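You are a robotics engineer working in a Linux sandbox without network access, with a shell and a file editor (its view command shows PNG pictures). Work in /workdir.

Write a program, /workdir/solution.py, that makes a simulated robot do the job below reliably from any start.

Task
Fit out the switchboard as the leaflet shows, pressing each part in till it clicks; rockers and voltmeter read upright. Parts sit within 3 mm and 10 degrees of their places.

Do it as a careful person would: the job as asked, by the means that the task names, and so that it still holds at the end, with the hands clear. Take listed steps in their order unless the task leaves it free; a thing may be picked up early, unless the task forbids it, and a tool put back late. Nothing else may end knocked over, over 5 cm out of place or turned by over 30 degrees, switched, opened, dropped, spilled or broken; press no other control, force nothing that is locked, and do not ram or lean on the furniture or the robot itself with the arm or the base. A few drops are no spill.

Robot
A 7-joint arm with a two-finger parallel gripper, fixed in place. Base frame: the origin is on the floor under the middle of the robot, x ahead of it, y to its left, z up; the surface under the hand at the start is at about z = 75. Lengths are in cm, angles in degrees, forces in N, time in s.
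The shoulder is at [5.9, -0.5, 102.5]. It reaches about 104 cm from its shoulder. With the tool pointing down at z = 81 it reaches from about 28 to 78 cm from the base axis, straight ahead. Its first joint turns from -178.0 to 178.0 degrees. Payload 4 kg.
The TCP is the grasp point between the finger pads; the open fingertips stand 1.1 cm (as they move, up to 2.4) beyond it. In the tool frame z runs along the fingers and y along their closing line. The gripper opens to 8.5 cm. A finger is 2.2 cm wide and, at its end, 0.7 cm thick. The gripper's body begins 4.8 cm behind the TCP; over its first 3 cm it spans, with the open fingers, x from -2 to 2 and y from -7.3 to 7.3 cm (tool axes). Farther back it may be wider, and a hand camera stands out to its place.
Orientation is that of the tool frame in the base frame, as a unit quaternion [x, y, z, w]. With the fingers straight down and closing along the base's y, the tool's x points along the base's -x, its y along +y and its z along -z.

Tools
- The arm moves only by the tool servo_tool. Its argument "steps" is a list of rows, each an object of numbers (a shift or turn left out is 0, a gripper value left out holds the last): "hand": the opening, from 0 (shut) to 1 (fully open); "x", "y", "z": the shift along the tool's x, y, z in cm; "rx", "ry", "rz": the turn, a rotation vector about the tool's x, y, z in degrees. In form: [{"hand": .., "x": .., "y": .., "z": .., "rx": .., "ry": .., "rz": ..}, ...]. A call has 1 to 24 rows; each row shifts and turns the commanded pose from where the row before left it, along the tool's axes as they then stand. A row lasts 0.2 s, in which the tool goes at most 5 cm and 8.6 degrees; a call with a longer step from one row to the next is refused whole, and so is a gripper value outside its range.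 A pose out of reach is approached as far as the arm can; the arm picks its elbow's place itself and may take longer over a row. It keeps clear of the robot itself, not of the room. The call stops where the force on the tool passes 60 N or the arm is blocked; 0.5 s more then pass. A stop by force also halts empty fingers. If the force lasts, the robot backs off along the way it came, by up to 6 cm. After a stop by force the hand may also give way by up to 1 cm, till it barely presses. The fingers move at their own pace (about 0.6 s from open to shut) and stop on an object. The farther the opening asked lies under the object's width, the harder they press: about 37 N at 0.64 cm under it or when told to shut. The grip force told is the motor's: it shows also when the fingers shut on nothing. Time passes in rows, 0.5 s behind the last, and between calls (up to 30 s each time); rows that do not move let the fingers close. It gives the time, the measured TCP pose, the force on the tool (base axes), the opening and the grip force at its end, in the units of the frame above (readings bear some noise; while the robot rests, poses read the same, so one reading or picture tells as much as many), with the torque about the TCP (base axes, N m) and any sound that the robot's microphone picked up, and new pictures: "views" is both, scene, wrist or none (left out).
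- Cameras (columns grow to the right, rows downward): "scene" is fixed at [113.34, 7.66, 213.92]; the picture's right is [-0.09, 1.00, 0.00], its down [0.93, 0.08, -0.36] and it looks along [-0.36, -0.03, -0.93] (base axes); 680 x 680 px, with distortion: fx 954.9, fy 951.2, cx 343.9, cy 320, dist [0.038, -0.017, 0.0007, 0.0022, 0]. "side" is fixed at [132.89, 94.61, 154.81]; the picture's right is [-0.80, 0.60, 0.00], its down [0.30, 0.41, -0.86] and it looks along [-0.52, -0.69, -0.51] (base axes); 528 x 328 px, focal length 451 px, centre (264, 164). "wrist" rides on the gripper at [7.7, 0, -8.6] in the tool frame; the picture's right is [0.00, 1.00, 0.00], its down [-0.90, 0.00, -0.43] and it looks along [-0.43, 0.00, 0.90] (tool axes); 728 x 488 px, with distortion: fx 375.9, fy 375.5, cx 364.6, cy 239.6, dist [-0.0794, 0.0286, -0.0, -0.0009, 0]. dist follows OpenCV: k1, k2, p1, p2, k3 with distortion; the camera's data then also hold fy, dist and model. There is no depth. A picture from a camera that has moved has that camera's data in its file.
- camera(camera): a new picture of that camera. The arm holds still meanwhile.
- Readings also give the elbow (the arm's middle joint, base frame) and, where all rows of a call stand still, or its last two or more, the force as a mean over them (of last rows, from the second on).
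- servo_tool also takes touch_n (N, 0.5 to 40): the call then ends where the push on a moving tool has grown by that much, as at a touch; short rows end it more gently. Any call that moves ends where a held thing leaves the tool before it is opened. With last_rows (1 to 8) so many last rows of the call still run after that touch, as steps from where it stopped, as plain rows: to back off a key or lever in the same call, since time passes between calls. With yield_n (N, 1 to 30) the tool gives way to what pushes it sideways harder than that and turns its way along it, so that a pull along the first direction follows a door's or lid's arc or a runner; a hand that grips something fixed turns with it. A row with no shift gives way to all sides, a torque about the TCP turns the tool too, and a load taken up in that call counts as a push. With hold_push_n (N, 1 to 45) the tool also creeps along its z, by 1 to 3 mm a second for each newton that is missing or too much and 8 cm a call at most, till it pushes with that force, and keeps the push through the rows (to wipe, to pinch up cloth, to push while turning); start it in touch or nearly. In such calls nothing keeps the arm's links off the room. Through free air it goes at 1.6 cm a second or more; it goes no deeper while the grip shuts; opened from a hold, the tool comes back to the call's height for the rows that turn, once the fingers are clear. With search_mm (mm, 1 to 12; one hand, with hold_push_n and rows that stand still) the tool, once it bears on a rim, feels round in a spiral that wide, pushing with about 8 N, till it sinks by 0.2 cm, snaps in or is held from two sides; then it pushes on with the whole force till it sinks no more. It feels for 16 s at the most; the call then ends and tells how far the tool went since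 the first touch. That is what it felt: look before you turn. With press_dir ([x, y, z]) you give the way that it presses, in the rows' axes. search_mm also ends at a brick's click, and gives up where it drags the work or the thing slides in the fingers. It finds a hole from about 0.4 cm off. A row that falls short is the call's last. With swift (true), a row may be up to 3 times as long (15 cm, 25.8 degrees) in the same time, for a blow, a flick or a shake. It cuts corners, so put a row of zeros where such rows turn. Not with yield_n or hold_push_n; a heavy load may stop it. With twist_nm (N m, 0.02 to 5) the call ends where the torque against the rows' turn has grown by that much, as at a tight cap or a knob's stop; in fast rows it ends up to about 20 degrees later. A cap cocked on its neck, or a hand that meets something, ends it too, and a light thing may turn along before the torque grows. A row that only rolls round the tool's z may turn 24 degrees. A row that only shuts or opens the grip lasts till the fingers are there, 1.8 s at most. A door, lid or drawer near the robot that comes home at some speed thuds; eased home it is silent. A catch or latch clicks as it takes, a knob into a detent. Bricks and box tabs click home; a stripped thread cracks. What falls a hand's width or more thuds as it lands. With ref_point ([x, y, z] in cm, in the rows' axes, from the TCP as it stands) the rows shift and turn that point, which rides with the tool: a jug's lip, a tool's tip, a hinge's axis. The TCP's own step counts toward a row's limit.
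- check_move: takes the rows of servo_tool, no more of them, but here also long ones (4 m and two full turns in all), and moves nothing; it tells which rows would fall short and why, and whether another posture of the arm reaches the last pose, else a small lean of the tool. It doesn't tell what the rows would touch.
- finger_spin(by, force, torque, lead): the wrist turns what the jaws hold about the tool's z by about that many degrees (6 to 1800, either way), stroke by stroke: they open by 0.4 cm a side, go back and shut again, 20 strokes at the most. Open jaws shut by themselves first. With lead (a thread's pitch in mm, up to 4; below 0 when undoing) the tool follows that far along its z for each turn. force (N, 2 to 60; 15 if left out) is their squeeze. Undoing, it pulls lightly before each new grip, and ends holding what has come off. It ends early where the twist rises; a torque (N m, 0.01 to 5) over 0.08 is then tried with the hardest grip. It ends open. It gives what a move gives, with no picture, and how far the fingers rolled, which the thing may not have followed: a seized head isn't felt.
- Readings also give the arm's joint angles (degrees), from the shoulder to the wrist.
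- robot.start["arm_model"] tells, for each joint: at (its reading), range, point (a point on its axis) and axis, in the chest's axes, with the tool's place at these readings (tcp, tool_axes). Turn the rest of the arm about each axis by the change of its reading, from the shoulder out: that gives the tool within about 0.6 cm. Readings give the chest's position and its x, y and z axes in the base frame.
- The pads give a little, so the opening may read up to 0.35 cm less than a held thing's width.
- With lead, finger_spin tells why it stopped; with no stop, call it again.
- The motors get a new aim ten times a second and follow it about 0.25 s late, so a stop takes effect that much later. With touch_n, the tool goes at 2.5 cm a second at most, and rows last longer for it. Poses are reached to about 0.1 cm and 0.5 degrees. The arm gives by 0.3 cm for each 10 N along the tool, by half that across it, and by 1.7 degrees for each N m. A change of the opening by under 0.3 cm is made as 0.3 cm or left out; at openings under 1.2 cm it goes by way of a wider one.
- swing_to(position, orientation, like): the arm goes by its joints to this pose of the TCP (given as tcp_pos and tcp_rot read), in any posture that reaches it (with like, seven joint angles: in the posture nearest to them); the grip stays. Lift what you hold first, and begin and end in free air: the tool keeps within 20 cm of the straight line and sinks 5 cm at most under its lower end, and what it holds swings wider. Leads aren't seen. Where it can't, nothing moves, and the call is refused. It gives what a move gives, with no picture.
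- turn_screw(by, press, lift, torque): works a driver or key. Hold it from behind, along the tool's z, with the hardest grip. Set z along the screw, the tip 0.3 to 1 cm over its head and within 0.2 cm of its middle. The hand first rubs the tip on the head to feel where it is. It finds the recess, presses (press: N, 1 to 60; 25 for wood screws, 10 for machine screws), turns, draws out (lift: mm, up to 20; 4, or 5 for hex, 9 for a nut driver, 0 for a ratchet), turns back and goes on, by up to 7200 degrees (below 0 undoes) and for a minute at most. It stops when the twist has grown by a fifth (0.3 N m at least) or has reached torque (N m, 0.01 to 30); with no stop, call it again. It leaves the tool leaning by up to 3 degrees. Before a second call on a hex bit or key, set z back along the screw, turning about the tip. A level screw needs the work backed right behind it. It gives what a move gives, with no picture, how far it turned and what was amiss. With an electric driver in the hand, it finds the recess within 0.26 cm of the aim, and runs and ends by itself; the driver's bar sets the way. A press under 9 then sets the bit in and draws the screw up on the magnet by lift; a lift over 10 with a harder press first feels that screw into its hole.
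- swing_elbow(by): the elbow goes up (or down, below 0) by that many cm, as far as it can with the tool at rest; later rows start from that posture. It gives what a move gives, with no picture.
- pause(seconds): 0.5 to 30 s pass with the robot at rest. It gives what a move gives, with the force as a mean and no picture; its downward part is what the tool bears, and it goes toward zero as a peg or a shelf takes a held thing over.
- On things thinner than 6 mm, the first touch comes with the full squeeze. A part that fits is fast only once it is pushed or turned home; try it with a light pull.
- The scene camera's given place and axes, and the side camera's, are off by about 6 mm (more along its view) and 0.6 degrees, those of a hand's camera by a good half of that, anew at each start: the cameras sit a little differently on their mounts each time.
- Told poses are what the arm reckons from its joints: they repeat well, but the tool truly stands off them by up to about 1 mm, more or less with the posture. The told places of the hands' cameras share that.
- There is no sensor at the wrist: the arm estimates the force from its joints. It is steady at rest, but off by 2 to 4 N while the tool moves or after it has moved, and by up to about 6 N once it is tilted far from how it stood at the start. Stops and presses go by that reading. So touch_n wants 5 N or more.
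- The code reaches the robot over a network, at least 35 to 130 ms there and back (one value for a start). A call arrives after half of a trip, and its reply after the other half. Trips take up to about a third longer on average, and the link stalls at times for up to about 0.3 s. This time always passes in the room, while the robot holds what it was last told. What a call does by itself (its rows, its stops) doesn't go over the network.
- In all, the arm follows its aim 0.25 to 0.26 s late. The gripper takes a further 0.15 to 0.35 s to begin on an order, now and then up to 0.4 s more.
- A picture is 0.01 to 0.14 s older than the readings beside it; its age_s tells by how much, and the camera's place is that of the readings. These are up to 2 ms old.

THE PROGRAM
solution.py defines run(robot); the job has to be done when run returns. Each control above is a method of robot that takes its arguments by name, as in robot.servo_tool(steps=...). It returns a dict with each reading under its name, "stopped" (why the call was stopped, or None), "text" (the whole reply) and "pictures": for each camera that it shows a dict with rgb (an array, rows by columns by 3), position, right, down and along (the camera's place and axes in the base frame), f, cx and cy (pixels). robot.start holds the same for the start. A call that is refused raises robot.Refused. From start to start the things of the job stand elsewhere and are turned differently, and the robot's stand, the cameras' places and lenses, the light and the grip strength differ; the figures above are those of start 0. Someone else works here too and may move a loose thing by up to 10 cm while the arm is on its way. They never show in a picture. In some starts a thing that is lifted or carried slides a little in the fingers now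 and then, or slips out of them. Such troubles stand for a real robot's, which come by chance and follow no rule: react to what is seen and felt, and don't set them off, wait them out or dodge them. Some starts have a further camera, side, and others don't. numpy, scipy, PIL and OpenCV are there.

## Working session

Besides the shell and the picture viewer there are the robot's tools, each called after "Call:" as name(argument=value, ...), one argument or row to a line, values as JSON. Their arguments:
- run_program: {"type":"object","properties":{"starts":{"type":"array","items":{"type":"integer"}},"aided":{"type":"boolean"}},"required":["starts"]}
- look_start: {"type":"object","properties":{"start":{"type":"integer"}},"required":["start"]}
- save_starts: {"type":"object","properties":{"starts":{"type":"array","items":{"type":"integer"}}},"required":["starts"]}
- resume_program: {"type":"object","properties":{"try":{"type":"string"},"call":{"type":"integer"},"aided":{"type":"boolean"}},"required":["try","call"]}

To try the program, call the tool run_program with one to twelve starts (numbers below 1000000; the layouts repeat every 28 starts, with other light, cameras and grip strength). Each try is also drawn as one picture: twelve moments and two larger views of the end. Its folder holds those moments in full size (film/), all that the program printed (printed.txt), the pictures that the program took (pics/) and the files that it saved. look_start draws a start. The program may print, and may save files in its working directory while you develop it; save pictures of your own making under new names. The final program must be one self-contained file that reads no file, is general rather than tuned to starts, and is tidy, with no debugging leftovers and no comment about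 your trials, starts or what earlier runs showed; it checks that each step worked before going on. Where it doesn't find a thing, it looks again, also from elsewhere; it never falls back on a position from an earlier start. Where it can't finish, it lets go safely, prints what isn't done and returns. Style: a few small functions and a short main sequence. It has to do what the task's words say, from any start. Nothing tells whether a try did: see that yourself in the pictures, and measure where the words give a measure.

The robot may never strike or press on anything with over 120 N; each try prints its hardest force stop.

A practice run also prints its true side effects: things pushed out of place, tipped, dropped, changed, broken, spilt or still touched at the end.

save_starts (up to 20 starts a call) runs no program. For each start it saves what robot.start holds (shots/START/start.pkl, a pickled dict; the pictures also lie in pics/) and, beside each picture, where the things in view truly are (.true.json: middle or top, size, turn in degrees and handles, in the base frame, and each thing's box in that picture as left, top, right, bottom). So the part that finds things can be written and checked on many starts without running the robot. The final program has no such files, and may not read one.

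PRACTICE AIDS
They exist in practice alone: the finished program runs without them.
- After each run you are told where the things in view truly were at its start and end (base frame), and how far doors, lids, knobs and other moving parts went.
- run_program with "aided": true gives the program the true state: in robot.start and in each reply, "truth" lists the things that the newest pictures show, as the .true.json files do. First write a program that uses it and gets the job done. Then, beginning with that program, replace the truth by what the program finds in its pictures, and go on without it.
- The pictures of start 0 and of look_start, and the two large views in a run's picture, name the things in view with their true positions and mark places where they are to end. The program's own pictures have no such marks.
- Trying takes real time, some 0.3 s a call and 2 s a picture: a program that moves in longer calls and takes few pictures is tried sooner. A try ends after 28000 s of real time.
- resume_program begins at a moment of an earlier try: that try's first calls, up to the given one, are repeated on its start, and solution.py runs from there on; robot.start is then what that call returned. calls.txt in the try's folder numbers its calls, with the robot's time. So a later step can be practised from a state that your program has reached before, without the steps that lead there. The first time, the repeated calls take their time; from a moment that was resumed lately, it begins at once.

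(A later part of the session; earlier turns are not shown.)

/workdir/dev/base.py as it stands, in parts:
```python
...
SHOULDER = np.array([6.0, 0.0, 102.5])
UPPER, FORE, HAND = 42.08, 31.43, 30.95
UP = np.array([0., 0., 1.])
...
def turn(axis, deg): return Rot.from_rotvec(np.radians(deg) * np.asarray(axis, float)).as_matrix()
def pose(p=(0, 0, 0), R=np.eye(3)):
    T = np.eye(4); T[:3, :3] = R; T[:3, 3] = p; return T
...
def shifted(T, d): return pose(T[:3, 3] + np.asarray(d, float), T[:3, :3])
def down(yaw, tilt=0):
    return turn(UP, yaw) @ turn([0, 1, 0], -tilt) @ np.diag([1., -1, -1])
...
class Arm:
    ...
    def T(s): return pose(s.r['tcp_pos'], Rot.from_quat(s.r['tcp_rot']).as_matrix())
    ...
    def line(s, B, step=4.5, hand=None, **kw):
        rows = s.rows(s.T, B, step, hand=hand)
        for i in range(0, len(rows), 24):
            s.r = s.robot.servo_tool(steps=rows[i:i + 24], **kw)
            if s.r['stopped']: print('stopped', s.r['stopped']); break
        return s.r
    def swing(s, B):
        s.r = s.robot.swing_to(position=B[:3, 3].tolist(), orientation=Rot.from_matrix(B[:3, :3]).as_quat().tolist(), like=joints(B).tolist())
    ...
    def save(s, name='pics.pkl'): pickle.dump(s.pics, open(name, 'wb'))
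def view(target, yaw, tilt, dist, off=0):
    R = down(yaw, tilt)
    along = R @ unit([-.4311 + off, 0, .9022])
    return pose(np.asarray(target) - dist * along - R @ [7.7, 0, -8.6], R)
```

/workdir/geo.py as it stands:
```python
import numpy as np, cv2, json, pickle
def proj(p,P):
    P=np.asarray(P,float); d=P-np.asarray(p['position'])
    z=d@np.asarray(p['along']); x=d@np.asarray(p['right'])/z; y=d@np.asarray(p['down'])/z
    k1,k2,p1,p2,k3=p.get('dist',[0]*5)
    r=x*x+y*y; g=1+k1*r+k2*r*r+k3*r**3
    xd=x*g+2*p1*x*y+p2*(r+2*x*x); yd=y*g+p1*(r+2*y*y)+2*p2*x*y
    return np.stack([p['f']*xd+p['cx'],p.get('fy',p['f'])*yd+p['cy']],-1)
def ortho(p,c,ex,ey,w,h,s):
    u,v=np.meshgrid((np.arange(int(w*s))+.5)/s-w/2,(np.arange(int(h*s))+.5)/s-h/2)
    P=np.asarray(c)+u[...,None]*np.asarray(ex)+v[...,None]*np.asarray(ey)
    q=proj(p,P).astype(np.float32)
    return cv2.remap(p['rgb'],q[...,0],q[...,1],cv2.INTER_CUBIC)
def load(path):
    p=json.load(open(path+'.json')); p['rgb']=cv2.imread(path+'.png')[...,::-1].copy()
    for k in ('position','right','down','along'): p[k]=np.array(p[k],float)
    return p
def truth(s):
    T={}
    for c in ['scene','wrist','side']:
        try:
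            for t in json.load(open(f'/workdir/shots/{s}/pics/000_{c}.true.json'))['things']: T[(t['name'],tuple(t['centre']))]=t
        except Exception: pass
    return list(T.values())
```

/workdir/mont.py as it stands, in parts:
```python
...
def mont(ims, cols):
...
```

```bash
cd /workdir; cat runs/005*/printed.txt
```

```text
[ 0.   -0.01  0.  ] 3.928698094937849
[ 0.03  0.04 -0.01] 9.402010898937128
[-0.01  0.02  0.02] 8.416707012250045
[ 0.    0.01 -0.02] 2.7520519951360116
[0.137, 0.358, -0.326, -0.063, 0.242, -0.492, 60.99, -2.446, 79.0, 90.731] 0.24589756525106216 1464
[0.006, -0.002, -0.0, -0.007] 0.01 373
[0.019, 0.003, 0.008, -0.011] 0.02 373
[-0.017, -0.0, -0.015, -0.011] 0.02 358
[-0.003, -0.009, -0.005, -0.004] 0.02 357
[-0.015, 0.002, -0.021, 0.014] 0.23 378
[-0.008, -0.001, -0.011, 0.012] 0.23 378
[-0.003, 0.002, 0.011, 0.009] 0.21 355
[-0.007, 0.003, 0.013, -0.003] 0.24 356
===== round voltmeter
  err [ 0.01 -0.06 -0.06] [ 0.   -0.11 -0.23]
t=36.8 p=[58.01, -30.96, 80.25] F=[0.6, 2.2, 0.2] gap=3.67 g=39.9 mean force: [0.84, 1.61, -0.02]
  err [0.11 0.02 0.08] [-0.    0.11 -0.27]
 bottom on panel at 83.40572029270102 home at 81.50572029270101
stopped stopped in row 9: the force on the tool changed by as much as was asked; the commanded pose now lies on the row's line, as far along as the tool got
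t=44.3 p=[54.29, -7.53, 81.76] F=[-0.8, 0.2, 0.7] gap=3.67 g=39.8 stopped in row 9: the force on the tool changed by as much as was asked; the commanded pose now lies on the row's line, as far along as the tool got
t=54.2 p=[54.2, -7.54, 81.59] F=[2.5, 1.9, -0.8] gap=3.67 g=39.4 mean force: [-0.91, 1.73, 6.98] | the tool went since the first touch: [-0.1, -0.02, -0.14] | heard: snap | stopped in row 5: it sank and bears again, or is held from two sides; the commanded pose is now the measured one
t=55.6 p=[54.2, -7.54, 81.59] F=[1.8, 1.3, -0.3] gap=4.96 g=0.0 mean force: [1.9, 1.37, -0.31]
  TRUE [([54.2, -7.5, 78.8], 92.0, 0)]
===== black power outlet
  err [ 0.05 -0.03  0.08] [-0.11  0.23  0.2 ]
t=63.0 p=[63.46, -21.38, 80.14] F=[0.9, 1.2, 0.0] gap=3.67 g=40.1 mean force: [0.8, 1.19, 0.07]
  err [-0.02  0.06  0.03] [ 0.11  0.46 -0.39]
 bottom on panel at 83.40572029270102 home at 81.50572029270101
stopped stopped in row 9: the force on the tool changed by as much as was asked; the commanded pose now lies on the row's line, as far along as the tool got
t=70.8 p=[54.15, 2.51, 81.67] F=[1.6, 1.1, 0.1] gap=3.67 g=40.8 stopped in row 9: the force on the tool changed by as much as was asked; the commanded pose now lies on the row's line, as far along as the tool got
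t=81.5 p=[54.11, 2.46, 81.52] F=[0.6, 2.2, 0.8] gap=3.67 g=40.2 mean force: [1.1, 1.27, 6.83] | the tool went since the first touch: [-0.08, -0.03, -0.14] | heard: snap | stopped in row 5: it sank and bears again, or is held from two sides; the commanded pose is now the measured one
t=82.9 p=[54.11, 2.45, 81.52] F=[0.7, 1.7, -0.2] gap=4.9 g=0.2 mean force: [0.75, 1.87, -0.13]
  TRUE [([54.2, 2.5, 78.8], 92.0, 0)]
===== red outlet cap
  err [0.01 0.08 0.02] [ 0.11 -0.11 -0.34]
t=90.6 p=[69.88, -19.27, 79.39] F=[-0.9, 1.3, -0.3] gap=3.13 g=39.6 mean force: [-0.76, 1.37, -0.6]
  err [-0.02  0.02  0.03] [ 0.16 -0.04 -0.06]
 bottom on panel at 83.64766323358609 home at 82.64766323358609
stopped stopped in row 6: the force on the tool changed by as much as was asked; the commanded pose now lies on the row's line, as far along as the tool got
t=99.5 p=[54.24, 2.44, 83.04] F=[1.4, 1.3, 2.5] gap=3.26 g=39.7 stopped in row 6: the force on the tool changed by as much as was asked; the commanded pose now lies on the row's line, as far along as the tool got
t=103.0 p=[54.17, 2.53, 82.88] F=[1.3, 1.0, -0.9] gap=3.26 g=39.7 mean force: [-0.76, 1.59, 9.2] | the tool went since the first touch: [-0.05, 0.08, -0.13] | heard: snap | stopped in row 5: it sank and bears again, or is held from two sides; the commanded pose is now the measured one
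t=104.3 p=[54.17, 2.53, 82.88] F=[0.8, 1.0, -1.1] gap=4.52 g=0.1 mean force: [0.74, 1.12, -1.01]
  TRUE [([54.2, 2.5, 80.4], 92.0, 0)]
===== green rocker
  err [ 0.02 -0.07  0.06] [-0.11 -0.11  0.  ]
t=113.4 p=[49.97, -23.98, 80.62] F=[-0.4, 0.7, -0.6] gap=2.31 g=39.8 mean force: [-0.17, 1.08, -0.56]
  err [ 0.04 -0.01 -0.03] [0.11 0.   0.19]
 bottom on panel at 83.72993019154684 home at 82.02993019154684
stopped stopped in row 5: the force on the tool changed by as much as was asked; the commanded pose now lies on the row's line, as far along as the tool got
t=120.1 p=[60.77, -11.21, 83.69] F=[1.5, 1.1, 0.3] gap=2.31 g=39.8 stopped in row 5: the force on the tool changed by as much as was asked; the commanded pose now lies on the row's line, as far along as the tool got
t=127.0 p=[60.53, -11.33, 81.99] F=[1.9, 2.4, 1.1] gap=2.28 g=39.7 mean force: [0.57, 1.8, 7.42] | the tool went since the first touch: [-0.21, -0.12, -1.72] | heard: snap | stopped in row 5: it sank and bears again, or is held from two sides; the commanded pose is now the measured one
t=128.4 p=[60.52, -11.33, 81.98] F=[1.6, 2.2, 0.0] gap=3.26 g=0.1 mean force: [1.71, 2.29, 0.22]
  TRUE [([60.6, -11.3, 78.9], 90.0, 0)]
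===== blue breaker
  err [-0.02 -0.01 -0.01] [-0.46  0.11 -0.34]
t=136.8 p=[58.22, 24.83, 80.66] F=[0.0, 0.0, 0.0] gap=0.71 g=39.6 mean force: [0.11, 0.56, -0.33]
  err [ 0.05 -0.04 -0.03] [-0.11 -0.12 -0.16]
 bottom on panel at 83.74578976294816 home at 82.04578976294816
stopped stopped in row 7: the force on the tool changed by as much as was asked; the commanded pose now lies on the row's line, as far along as the tool got
t=144.1 p=[67.19, 6.43, 83.15] F=[1.9, 1.0, -0.7] gap=0.68 g=39.8 stopped in row 7: the force on the tool changed by as much as was asked; the commanded pose now lies on the row's line, as far along as the tool got
t=150.8 p=[67.43, 6.26, 82.31] F=[0.3, 0.9, 1.2] gap=0.68 g=39.1 mean force: [0.12, 1.66, 7.33] | the tool went since the first touch: [0.21, -0.18, -0.82] | heard: snap | stopped in row 5: it sank and bears again, or is held from two sides; the commanded pose is now the measured one
t=152.1 p=[67.43, 6.27, 82.31] F=[0.8, 0.7, -0.3] gap=1.87 g=0.0 mean force: [0.81, 0.76, -0.1]
  TRUE [([67.4, 6.3, 79.2], 91.0, 0)]
===== clear breaker cover
  err [ 0.03 -0.02 -0.01] [-0.01  0.16  0.11]
t=161.4 p=[52.16, 24.69, 79.15] F=[1.3, 1.3, -1.1] gap=3.81 g=39.7 mean force: [1.26, 1.24, -0.97]
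  err [ 0.15 -0.04  0.24] [ 0.24 -0.24  0.16]
 bottom on panel at 82.99406828703404 home at 82.29406828703404
stopped stopped in row 5: the force on the tool changed by as much as was asked; the commanded pose now lies on the row's line, as far along as the tool got
t=168.7 p=[67.4, -2.53, 82.38] F=[2.7, -0.3, 0.3] gap=3.81 g=39.7 stopped in row 5: the force on the tool changed by as much as was asked; the commanded pose now lies on the row's line, as far along as the tool got
t=176.2 p=[67.42, -2.57, 82.25] F=[2.0, -0.6, -2.2] gap=3.81 g=39.4 mean force: [0.48, -0.43, 7.91] | the tool went since the first touch: [0.0, -0.04, -0.11] | heard: snap | stopped in row 5: it sank and bears again, or is held from two sides; the commanded pose is now the measured one
t=177.6 p=[67.45, -2.58, 82.22] F=[0.4, 0.8, -1.3] gap=5.0 g=0.2 mean force: [0.8, 0.32, -1.61]
  TRUE [([67.4, -2.5, 80.4], 90.0, 0)]
```

```bash
cd /workdir
python3 -c "
import pickle
from geo import *; from mont import *
P=pickle.load(open('runs/005_start4/pics.pkl','rb'))[8:]; print(len(P))
ims=[]
for k in range(6):
  for j in (2,3,5,6):
    p=P[k*7+j]['rgb']; ims.append(cv2.resize(p[268:488,214:514,::-1] if j<6 else p[150:370,214:514,::-1],None,fx=1.5,fy=1.5,interpolation=cv2.INTER_CUBIC))
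cv2.imwrite('v/a.png',mont(ims,4))
"
```

```text
42
```

View /workdir/v/a.png

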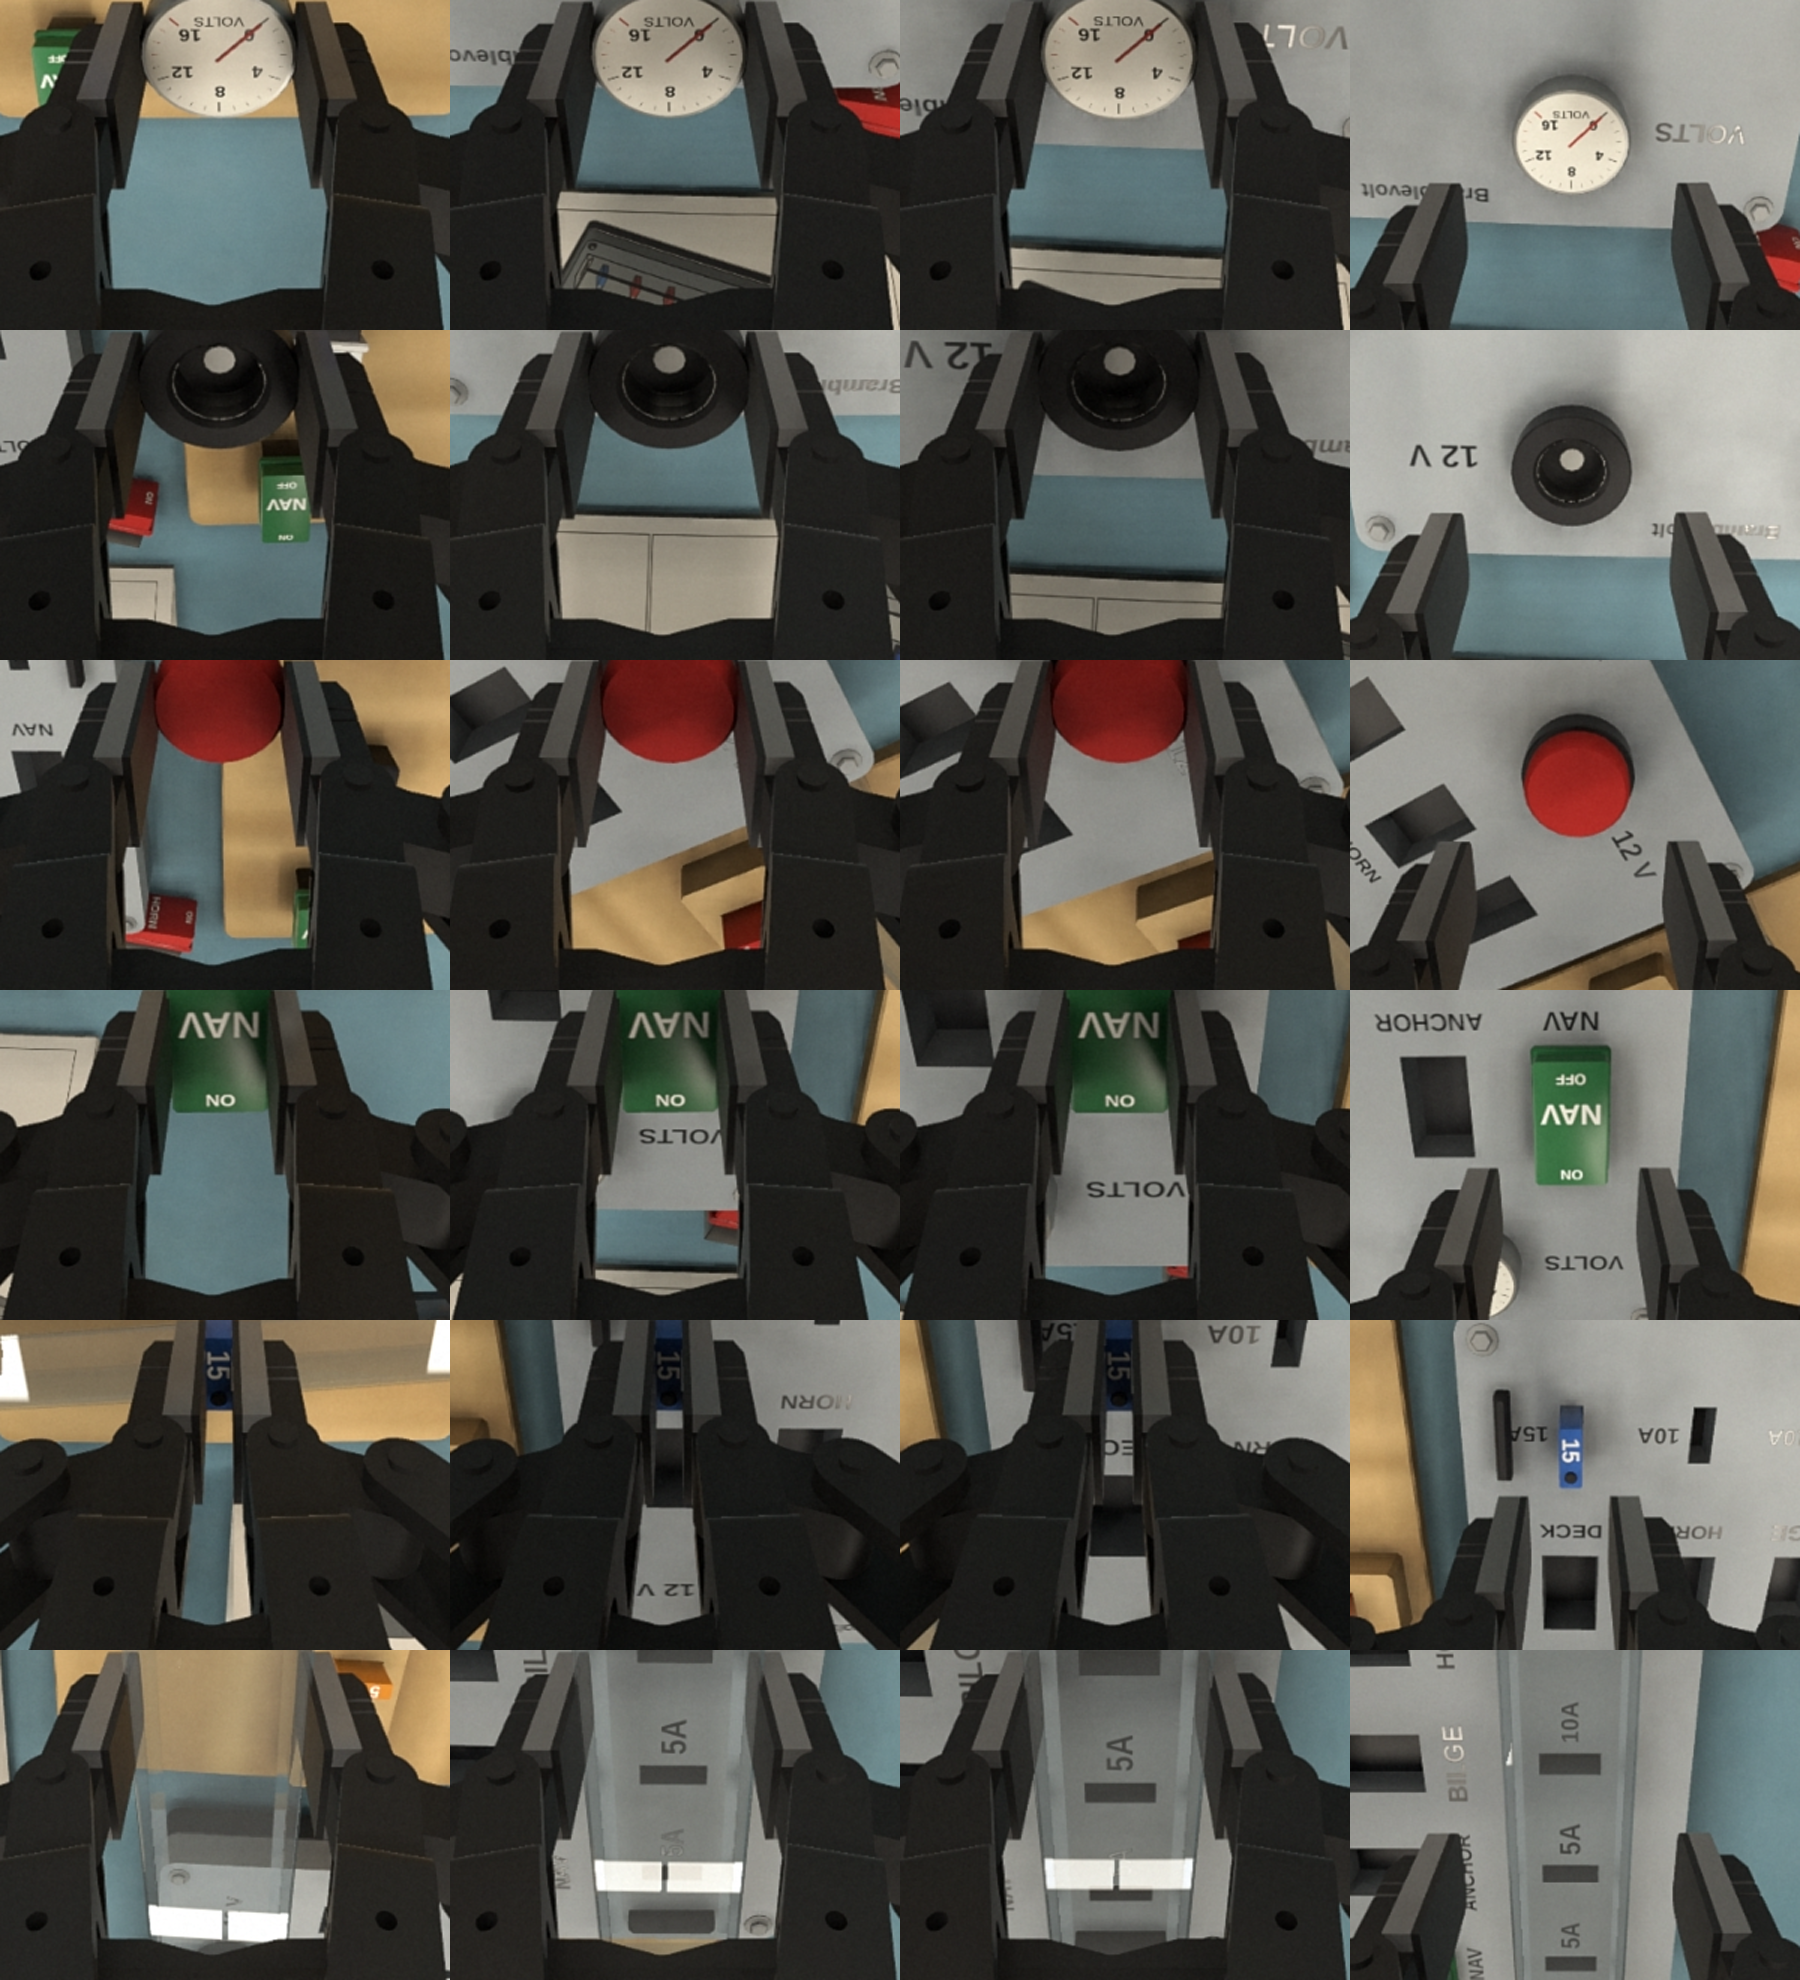

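```bash
cd /workdir; cat > dev/e3.py <<'E'
def azim(p): return np.degrees(np.arctan2(p[1],p[0]-6))
def reach(T): return np.linalg.norm(T[:3,3]-HAND*T[:3,2]-SHOULDER)
def run(robot):
    a=Arm(robot); t0=time.time()
    TR={}
    for t in robot.start['truth']: TR.setdefault(t['name'],[]).append(t)
    a.line(shifted(a.T,[0,0,6]))
    c=TR['switchboard case'][0]; c0=np.array([*c['centre'][:2],79.0]); az=azim(c0)
    rad=turn(UP,az)[:,0]; tan=turn(UP,az)[:,1]
    a.swing(pose(SHOULDER+48*rad+[0,0,3],down(az,10)))
    def snap(tag,cam='wrist'): p=a.snap(cam); p['tag']=tag; return p
    snap('scene','scene')
    def aim(p,dist,dyaw=0,side=0,tilts=(25,32,40,48),off=.15):
        for tilt in tilts:
            B=view(p,azim(p)+dyaw,tilt,dist,off); B=shifted(B,side*B[:3,1])
            if reach(B)<71: break
        a.line(B)
    for dyaw,side in ((0,-7),(50,0),(0,7),(-50,0)):
        aim(c0-3*rad+side*tan,25,dyaw); snap('case')
    names=[n for n in TR if 'rocker' in n and 'board' not in n or 'outlet' in n or 'volt' in n]
    m=np.mean([TR[n][0]['centre'] for n in names],0)
    for s in (-7,7): aim(m,33,0,s); snap('survey')
    for n in names:
        for s in (-4.5,4.5): aim(TR[n][0]['centre'],19.5,0,s); snap(n)
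    aim(c0,30)
    b=TR['blue breaker'][0]['centre']
    for s in (-7,7): aim(b,33,0,s); snap('survey2')
    for s in (-4.5,4.5): aim(b,19.5,0,s); snap('breakers')
    t=TR['clear breaker cover'][0]; d=turn(UP,t['yaw'])[:,0]
    for e in (-1,1):
        aim(np.array(t['centre'])+e*8*d,20); snap('cover')
    for p in a.pics: p['rgb']=cv2.imencode('.png',p['rgb'])[1]
    a.save(); print(time.time()-t0)
E
cat dev/base.py dev/base2.py dev/e3.py > solution.py
```

```text
(no output)
```

Call:
run_program(
  starts=[5,6,11,13,24,27],
  aided=true,
)

```text
start 5: the program ran to its end; ended at 65 s after 60 calls; force stops 0; side effects: none; picture: runs/006_start5/film.png
truly, at the start (base frame, cm): switchboard case middle [49.5, -51.8, 77.3], turned -33.0 degrees; round voltmeter middle [7.9, -61.9, 76.7], turned 69.0 degrees; black power outlet middle [26.7, -75.5, 77.4], turned 48.0 degrees; red outlet cap middle [41.1, -68.4, 76.8], turned 120.0 degrees; green rocker middle [24.8, -48.6, 76.5], turned 97.0 degrees; white rocker middle [34.7, -66.0, 77.1], turned -131.0 degrees; blue rocker middle [21.5, -63.9, 77.1], turned -22.0 degrees; red rocker middle [33.8, -58.6, 76.8], turned 21.0 degrees; yellow rocker middle [19.3, -71.2, 77.1], turned 73.0 degrees; orange breaker middle [66.3, -22.9, 77.5], turned 45.0 degrees; orange breaker middle [60.1, -29.1, 77.5], turned 45.0 degrees; red breaker middle [56.9, -32.2, 77.5], turned 45.0 degrees; red breaker middle [69.5, -19.9, 77.5], turned 45.0 degrees; blue breaker middle [63.2, -26.0, 77.5], turned 45.0 degrees; clear breaker cover middle [60.5, -17.1, 77.3], turned -125.0 degrees; switchboard leaflet middle [26.6, -25.1, 88.3], turned 45.0 degrees
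truly, at the end (base frame, cm): switchboard case middle [49.5, -51.8, 77.3], turned -33.0 degrees; round voltmeter middle [7.9, -61.9, 76.7], turned 69.0 degrees; black power outlet middle [26.7, -75.5, 77.4], turned 48.0 degrees; red outlet cap middle [41.1, -68.4, 76.8], turned 120.0 degrees; green rocker middle [24.8, -48.6, 76.5], turned 97.0 degrees; white rocker middle [34.7, -66.0, 77.1], turned -131.0 degrees; blue rocker middle [21.5, -63.9, 77.1], turned -22.0 degrees; red rocker middle [33.8, -58.6, 76.8], turned 21.0 degrees; yellow rocker middle [19.3, -71.2, 77.1], turned 73.0 degrees; orange breaker middle [66.3, -22.9, 77.5], turned 45.0 degrees; orange breaker middle [60.1, -29.1, 77.5], turned 45.0 degrees; red breaker middle [56.9, -32.2, 77.5], turned 45.0 degrees; red breaker middle [69.5, -19.9, 77.5], turned 45.0 degrees; blue breaker middle [63.2, -26.0, 77.5], turned 45.0 degrees; clear breaker cover middle [60.5, -17.1, 77.3], turned -125.0 degrees; breaker board middle [63.2, -26.0, 76.2], turned 45.0 degrees
111.92293119430542

start 6: the program ran to its end; ended at 57 s after 60 calls; force stops 0; side effects: none; picture: runs/006_start6/film.png
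truly, at the start (base frame, cm): switchboard case middle [61.8, 8.3, 77.3], turned 87.0 degrees; round voltmeter middle [56.7, -7.3, 76.7], turned 52.0 degrees; black power outlet middle [63.6, -6.9, 76.7], turned -157.0 degrees; red outlet cap middle [65.8, -14.7, 76.8], turned 9.0 degrees; green rocker middle [51.1, -7.7, 76.6], turned 86.0 degrees; white rocker middle [58.9, -26.4, 77.1], turned 108.0 degrees; blue rocker middle [52.0, -20.7, 77.1], turned 167.0 degrees; red rocker middle [44.5, -17.7, 76.6], turned -180.0 degrees; yellow rocker middle [52.1, -30.6, 77.1], turned -55.0 degrees; orange breaker middle [58.5, 40.4, 77.5], turned 90.0 degrees; orange breaker middle [58.5, 31.6, 77.5], turned 90.0 degrees; red breaker middle [58.5, 27.2, 77.5], turned 90.0 degrees; red breaker middle [58.5, 44.8, 77.5], turned 90.0 degrees; blue breaker middle [58.5, 36.0, 77.5], turned 90.0 degrees; clear breaker cover middle [46.0, 38.4, 77.1], turned 89.0 degrees; switchboard leaflet middle [32.4, 12.2, 88.3], turned 93.0 degrees
truly, at the end (base frame, cm): switchboard case middle [61.8, 8.3, 77.3], turned 87.0 degrees; round voltmeter middle [56.7, -7.3, 76.7], turned 52.0 degrees; black power outlet middle [63.6, -6.9, 76.7], turned -157.0 degrees; red outlet cap middle [65.8, -14.7, 76.8], turned 9.0 degrees; green rocker middle [51.1, -7.7, 76.6], turned 86.0 degrees; white rocker middle [58.9, -26.4, 77.1], turned 108.0 degrees; blue rocker middle [52.0, -20.7, 77.1], turned 167.0 degrees; red rocker middle [44.5, -17.7, 76.6], turned -180.0 degrees; yellow rocker middle [51.5, -27.6, 77.1], turned -56.0 degrees; orange breaker middle [58.5, 40.4, 77.5], turned 90.0 degrees; orange breaker middle [58.5, 31.6, 77.5], turned 90.0 degrees; red breaker middle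 [58.5, 27.2, 77.5], turned 90.0 degrees; red breaker middle [58.5, 44.8, 77.5], turned 90.0 degrees; blue breaker middle [58.5, 36.0, 77.5], turned 90.0 degrees; clear breaker cover middle [46.0, 38.4, 77.1], turned 89.0 degrees; breaker board middle [58.5, 36.0, 76.2], turned 90.0 degrees
110.53845071792603

start 11: the program ran to its end; ended at 61 s after 60 calls; force stops 0; side effects: none; picture: runs/006_start11/film.png
truly, at the start (base frame, cm): switchboard case middle [62.4, -6.6, 77.3], turned 89.0 degrees; round voltmeter middle [59.5, -34.5, 77.4], turned -128.0 degrees; black power outlet middle [67.2, -29.7, 77.4], turned 97.0 degrees; red outlet cap middle [61.5, -23.1, 76.4], turned 93.0 degrees; green rocker middle [45.7, -22.9, 76.8], turned 131.0 degrees; white rocker middle [69.2, -24.6, 77.1], turned -69.0 degrees; blue rocker middle [46.6, -38.0, 77.1], turned -27.0 degrees; red rocker middle [57.9, -29.0, 77.5], turned 91.0 degrees; yellow rocker middle [54.1, -45.1, 77.1], turned -86.0 degrees; orange breaker middle [57.4, 25.3, 77.5], turned 90.0 degrees; orange breaker middle [57.3, 16.5, 77.5], turned 90.0 degrees; red breaker middle [57.3, 12.1, 77.5], turned 90.0 degrees; red breaker middle [57.4, 29.7, 77.5], turned 90.0 degrees; blue breaker middle [57.3, 20.9, 77.5], turned 90.0 degrees; clear breaker cover middle [49.7, 22.5, 77.3], turned -80.0 degrees; switchboard leaflet middle [31.5, -7.5, 88.3], turned 90.0 degrees
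truly, at the end (base frame, cm): switchboard case middle [62.4, -6.6, 77.3], turned 89.0 degrees; round voltmeter middle [59.5, -34.5, 77.4], turned -128.0 degrees; black power outlet middle [67.2, -29.7, 77.4], turned 97.0 degrees; red outlet cap middle [61.5, -23.1, 76.4], turned 93.0 degrees; green rocker middle [45.7, -22.9, 76.8], turned 131.0 degrees; white rocker middle [69.2, -24.6, 77.1], turned -69.0 degrees; blue rocker middle [46.6, -38.0, 77.1], turned -27.0 degrees; red rocker middle [57.9, -29.0, 77.5], turned 91.0 degrees; yellow rocker middle [54.1, -45.1, 77.1], turned -86.0 degrees; orange breaker middle [57.4, 25.3, 77.5], turned 90.0 degrees; orange breaker middle [57.3, 16.5, 77.5], turned 90.0 degrees; red breaker middle [57.3, 12.1, 77.5], turned 90.0 degrees; red breaker middle [57.4, 29.7, 77.5], turned 90.0 degrees; blue breaker middle [57.3, 20.9, 77.5], turned 90.0 degrees; clear breaker cover middle [49.7, 22.5, 77.3], turned -80.0 degrees; breaker board middle [57.3, 20.9, 76.2], turned 90.0 degrees
114.50736737251282

start 13: the program ran to its end; ended at 60 s after 60 calls; force stops 0; side effects: none; picture: runs/006_start13/film.png
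truly, at the start (base frame, cm): switchboard case middle [44.9, -48.4, 77.3], turned 45.0 degrees; round voltmeter middle [13.4, -66.1, 77.4], turned 140.0 degrees; black power outlet middle [24.3, -66.2, 77.4], turned -57.0 degrees; red outlet cap middle [30.8, -68.9, 76.8], turned 45.0 degrees; green rocker middle [32.3, -60.4, 77.1], turned -168.0 degrees; white rocker middle [17.2, -72.1, 77.1], turned -142.0 degrees; blue rocker middle [28.0, -53.0, 76.8], turned 18.0 degrees; red rocker middle [16.7, -60.6, 77.1], turned 147.0 degrees; yellow rocker middle [38.9, -71.1, 76.8], turned -25.0 degrees; orange breaker middle [65.5, -24.0, 77.5], turned 45.0 degrees; orange breaker middle [59.3, -30.3, 77.5], turned 45.0 degrees; red breaker middle [56.2, -33.4, 77.5], turned 45.0 degrees; red breaker middle [68.6, -20.9, 77.5], turned 45.0 degrees; blue breaker middle [62.4, -27.2, 77.5], turned 45.0 degrees; clear breaker cover middle [60.9, -12.0, 77.3], turned -158.0 degrees; breaker board middle [62.4, -27.2, 76.2], turned 45.0 degrees
truly, at the end (base frame, cm): switchboard case middle [44.9, -48.4, 77.3], turned 45.0 degrees; round voltmeter middle [13.4, -66.1, 77.4], turned 140.0 degrees; black power outlet middle [24.3, -66.2, 77.4], turned -57.0 degrees; red outlet cap middle [30.8, -68.9, 76.8], turned 45.0 degrees; green rocker middle [32.3, -60.4, 77.1], turned -168.0 degrees; white rocker middle [17.2, -72.1, 77.1], turned -142.0 degrees; blue rocker middle [28.0, -53.0, 76.8], turned 18.0 degrees; red rocker middle [16.7, -60.6, 77.1], turned 147.0 degrees; yellow rocker middle [38.9, -71.1, 76.8], turned -25.0 degrees; orange breaker middle [65.5, -24.0, 77.5], turned 45.0 degrees; orange breaker middle [59.3, -30.3, 77.5], turned 45.0 degrees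; red breaker middle [56.2, -33.4, 77.5], turned 45.0 degrees; red breaker middle [68.6, -20.9, 77.5], turned 45.0 degrees; blue breaker middle [62.4, -27.2, 77.5], turned 45.0 degrees; clear breaker cover middle [60.9, -12.0, 77.3], turned -158.0 degrees; breaker board middle [62.4, -27.2, 76.2], turned 45.0 degrees
111.46943640708923

start 24: the program ran to its end; ended at 60 s after 60 calls; force stops 0; side effects: none; picture: runs/006_start24/film.png
truly, at the start (base frame, cm): switchboard case middle [57.5, -2.1, 77.3], turned 11.0 degrees; round voltmeter middle [58.1, -40.5, 77.4], turned 125.0 degrees; black power outlet middle [63.1, -15.9, 76.7], turned 175.0 degrees; red outlet cap middle [72.3, -24.1, 76.4], turned 163.0 degrees; green rocker middle [46.3, -21.6, 77.1], turned -41.0 degrees; white rocker middle [65.4, -24.7, 77.1], turned 93.0 degrees; blue rocker middle [48.2, -31.5, 77.1], turned 127.0 degrees; red rocker middle [55.2, -21.2, 77.1], turned 68.0 degrees; yellow rocker middle [45.9, -39.7, 77.1], turned -110.0 degrees; orange breaker middle [57.0, 30.4, 77.5], turned 90.0 degrees; orange breaker middle [56.9, 21.6, 77.5], turned 90.0 degrees; red breaker middle [56.9, 17.2, 77.5], turned 90.0 degrees; red breaker middle [57.0, 34.8, 77.5], turned 90.0 degrees; blue breaker middle [56.9, 26.0, 77.5], turned 90.0 degrees; clear breaker cover middle [47.4, 32.5, 77.3], turned 75.0 degrees; switchboard leaflet middle [31.5, -2.5, 88.3], turned 90.0 degrees
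truly, at the end (base frame, cm): switchboard case middle [57.5, -2.1, 77.3], turned 11.0 degrees; round voltmeter middle [58.1, -40.5, 77.4], turned 125.0 degrees; black power outlet middle [63.1, -15.9, 76.7], turned 175.0 degrees; red outlet cap middle [72.3, -24.1, 76.4], turned 163.0 degrees; green rocker middle [46.3, -21.6, 77.1], turned -41.0 degrees; white rocker middle [65.4, -24.7, 77.1], turned 93.0 degrees; blue rocker middle [48.2, -31.5, 77.1], turned 127.0 degrees; red rocker middle [55.2, -21.2, 77.1], turned 68.0 degrees; yellow rocker middle [45.9, -39.7, 77.1], turned -110.0 degrees; orange breaker middle [57.0, 30.4, 77.5], turned 90.0 degrees; orange breaker middle [56.9, 21.6, 77.5], turned 90.0 degrees; red breaker middle [56.9, 17.2, 77.5], turned 90.0 degrees; red breaker middle [57.0, 34.8, 77.5], turned 90.0 degrees; blue breaker middle [56.9, 26.0, 77.5], turned 90.0 degrees; clear breaker cover middle [47.4, 32.5, 77.3], turned 75.0 degrees; breaker board middle [56.9, 26.0, 76.2], turned 90.0 degrees
108.48400235176086

start 27: the program ran to its end; ended at 62 s after 60 calls; force stops 0; side effects: none; picture: runs/006_start27/film.png
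truly, at the start (base frame, cm): switchboard case middle [60.0, -8.1, 77.3], turned 91.0 degrees; round voltmeter middle [51.4, -33.6, 77.4], turned -8.0 degrees; black power outlet middle [71.4, -28.7, 77.4], turned 131.0 degrees; red outlet cap middle [45.3, -21.7, 76.0], turned -69.0 degrees; green rocker middle [50.0, -29.0, 77.5], turned 90.0 degrees; white rocker middle [59.5, -37.4, 77.1], turned 121.0 degrees; blue rocker middle [44.1, -29.6, 76.6], turned -176.0 degrees; red rocker middle [59.2, -25.7, 77.1], turned -99.0 degrees; yellow rocker middle [49.4, -39.3, 77.1], turned 10.0 degrees; orange breaker middle [57.9, 25.4, 77.5], turned 90.0 degrees; orange breaker middle [57.9, 16.6, 77.5], turned 90.0 degrees; red breaker middle [57.9, 12.2, 77.5], turned 90.0 degrees; red breaker middle [57.9, 29.8, 77.5], turned 90.0 degrees; blue breaker middle [57.9, 21.0, 77.5], turned 90.0 degrees; clear breaker cover middle [70.3, 7.8, 76.9], turned -179.0 degrees; breaker board middle [57.9, 21.0, 76.2], turned 90.0 degrees
truly, at the end (base frame, cm): switchboard case middle [60.0, -8.1, 77.3], turned 91.0 degrees; round voltmeter middle [51.4, -33.6, 77.4], turned -8.0 degrees; black power outlet middle [71.4, -28.7, 77.4], turned 131.0 degrees; red outlet cap middle [45.3, -21.7, 76.0], turned -69.0 degrees; green rocker middle [50.0, -29.0, 77.5], turned 90.0 degrees; white rocker middle [59.5, -37.4, 77.1], turned 121.0 degrees; blue rocker middle [44.1, -29.6, 76.6], turned -176.0 degrees; red rocker middle [59.2, -25.7, 77.1], turned -99.0 degrees; yellow rocker middle [49.4, -39.3, 77.1], turned 10.0 degrees; orange breaker middle [57.9, 25.4, 77.5], turned 90.0 degrees; orange breaker middle [57.9, 16.6, 77.5], turned 90.0 degrees; red breaker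 middle [57.9, 12.2, 77.5], turned 90.0 degrees; red breaker middle [57.9, 29.8, 77.5], turned 90.0 degrees; blue breaker middle [57.9, 21.0, 77.5], turned 90.0 degrees; clear breaker cover middle [70.3, 7.8, 76.9], turned -179.0 degrees; breaker board middle [57.9, 21.0, 76.2], turned 90.0 degrees
114.27341341972351
```

```bash
cd /workdir; tail -n 3 runs/0{06,07,08,09,10,11}*/printed.txt
```

```text
==> runs/006_start11/printed.txt <==
114.50736737251282

==> runs/006_start13/printed.txt <==
111.46943640708923

==> runs/006_start24/printed.txt <==
108.48400235176086

==> runs/006_start27/printed.txt <==
114.27341341972351

==> runs/006_start5/printed.txt <==
111.92293119430542

==> runs/006_start6/printed.txt <==
110.53845071792603tail: cannot open 'runs/007*/printed.txt' for reading: No such file or directory
tail: cannot open 'runs/008*/printed.txt' for reading: No such file or directory
tail: cannot open 'runs/009*/printed.txt' for reading: No such file or directory
tail: cannot open 'runs/010*/printed.txt' for reading: No such file or directory
tail: cannot open 'runs/011*/printed.txt' for reading: No such file or directory
```

```bash
cd /workdir
cat >> geo.py <<'E'
def pics(path):
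    P=pickle.load(open(path,'rb'))
    for p in P:
        if p['rgb'].ndim<3: p['rgb']=cv2.imdecode(p['rgb'],1)
    return P
E
python3 -c "
from geo import *; from mont import *
ims=[]
for s,names in ((5,['round voltmeter','red rocker','white rocker']),(6,['round voltmeter','black power outlet','green rocker']),(11,['red outlet cap','green rocker','red rocker']),(24,['red outlet cap','black power outlet','yellow rocker']),(27,['blue rocker','white rocker','round voltmeter'])):
    P=pics(f'runs/006_start{s}/pics.pkl'); T={t['name']:t for t in truth(s)}
    for n in names:
        for p in P:
            if p['tag']==n:
                c=proj(p,T[n]['centre']); ims.append(cv2.resize(cv2.getRectSubPix(p['rgb'],(130,120),tuple(map(float,c)))[...,::-1],None,fx=2.3,fy=2.3,interpolation=cv2.INTER_CUBIC))
cv2.imwrite('v/a.png',mont(ims,6))
ims=[]
for s in (5,6,11,13,24,27):
    P=pics(f'runs/006_start{s}/pics.pkl')
    ims+=[cv2.resize(p['rgb'][...,::-1],None,fx=.68,fy=.68,interpolation=cv2.INTER_AREA) for p in P if p['tag']=='cover']
cv2.imwrite('v/b.png',mont(ims,4))
"
```

```text
(no output)
```

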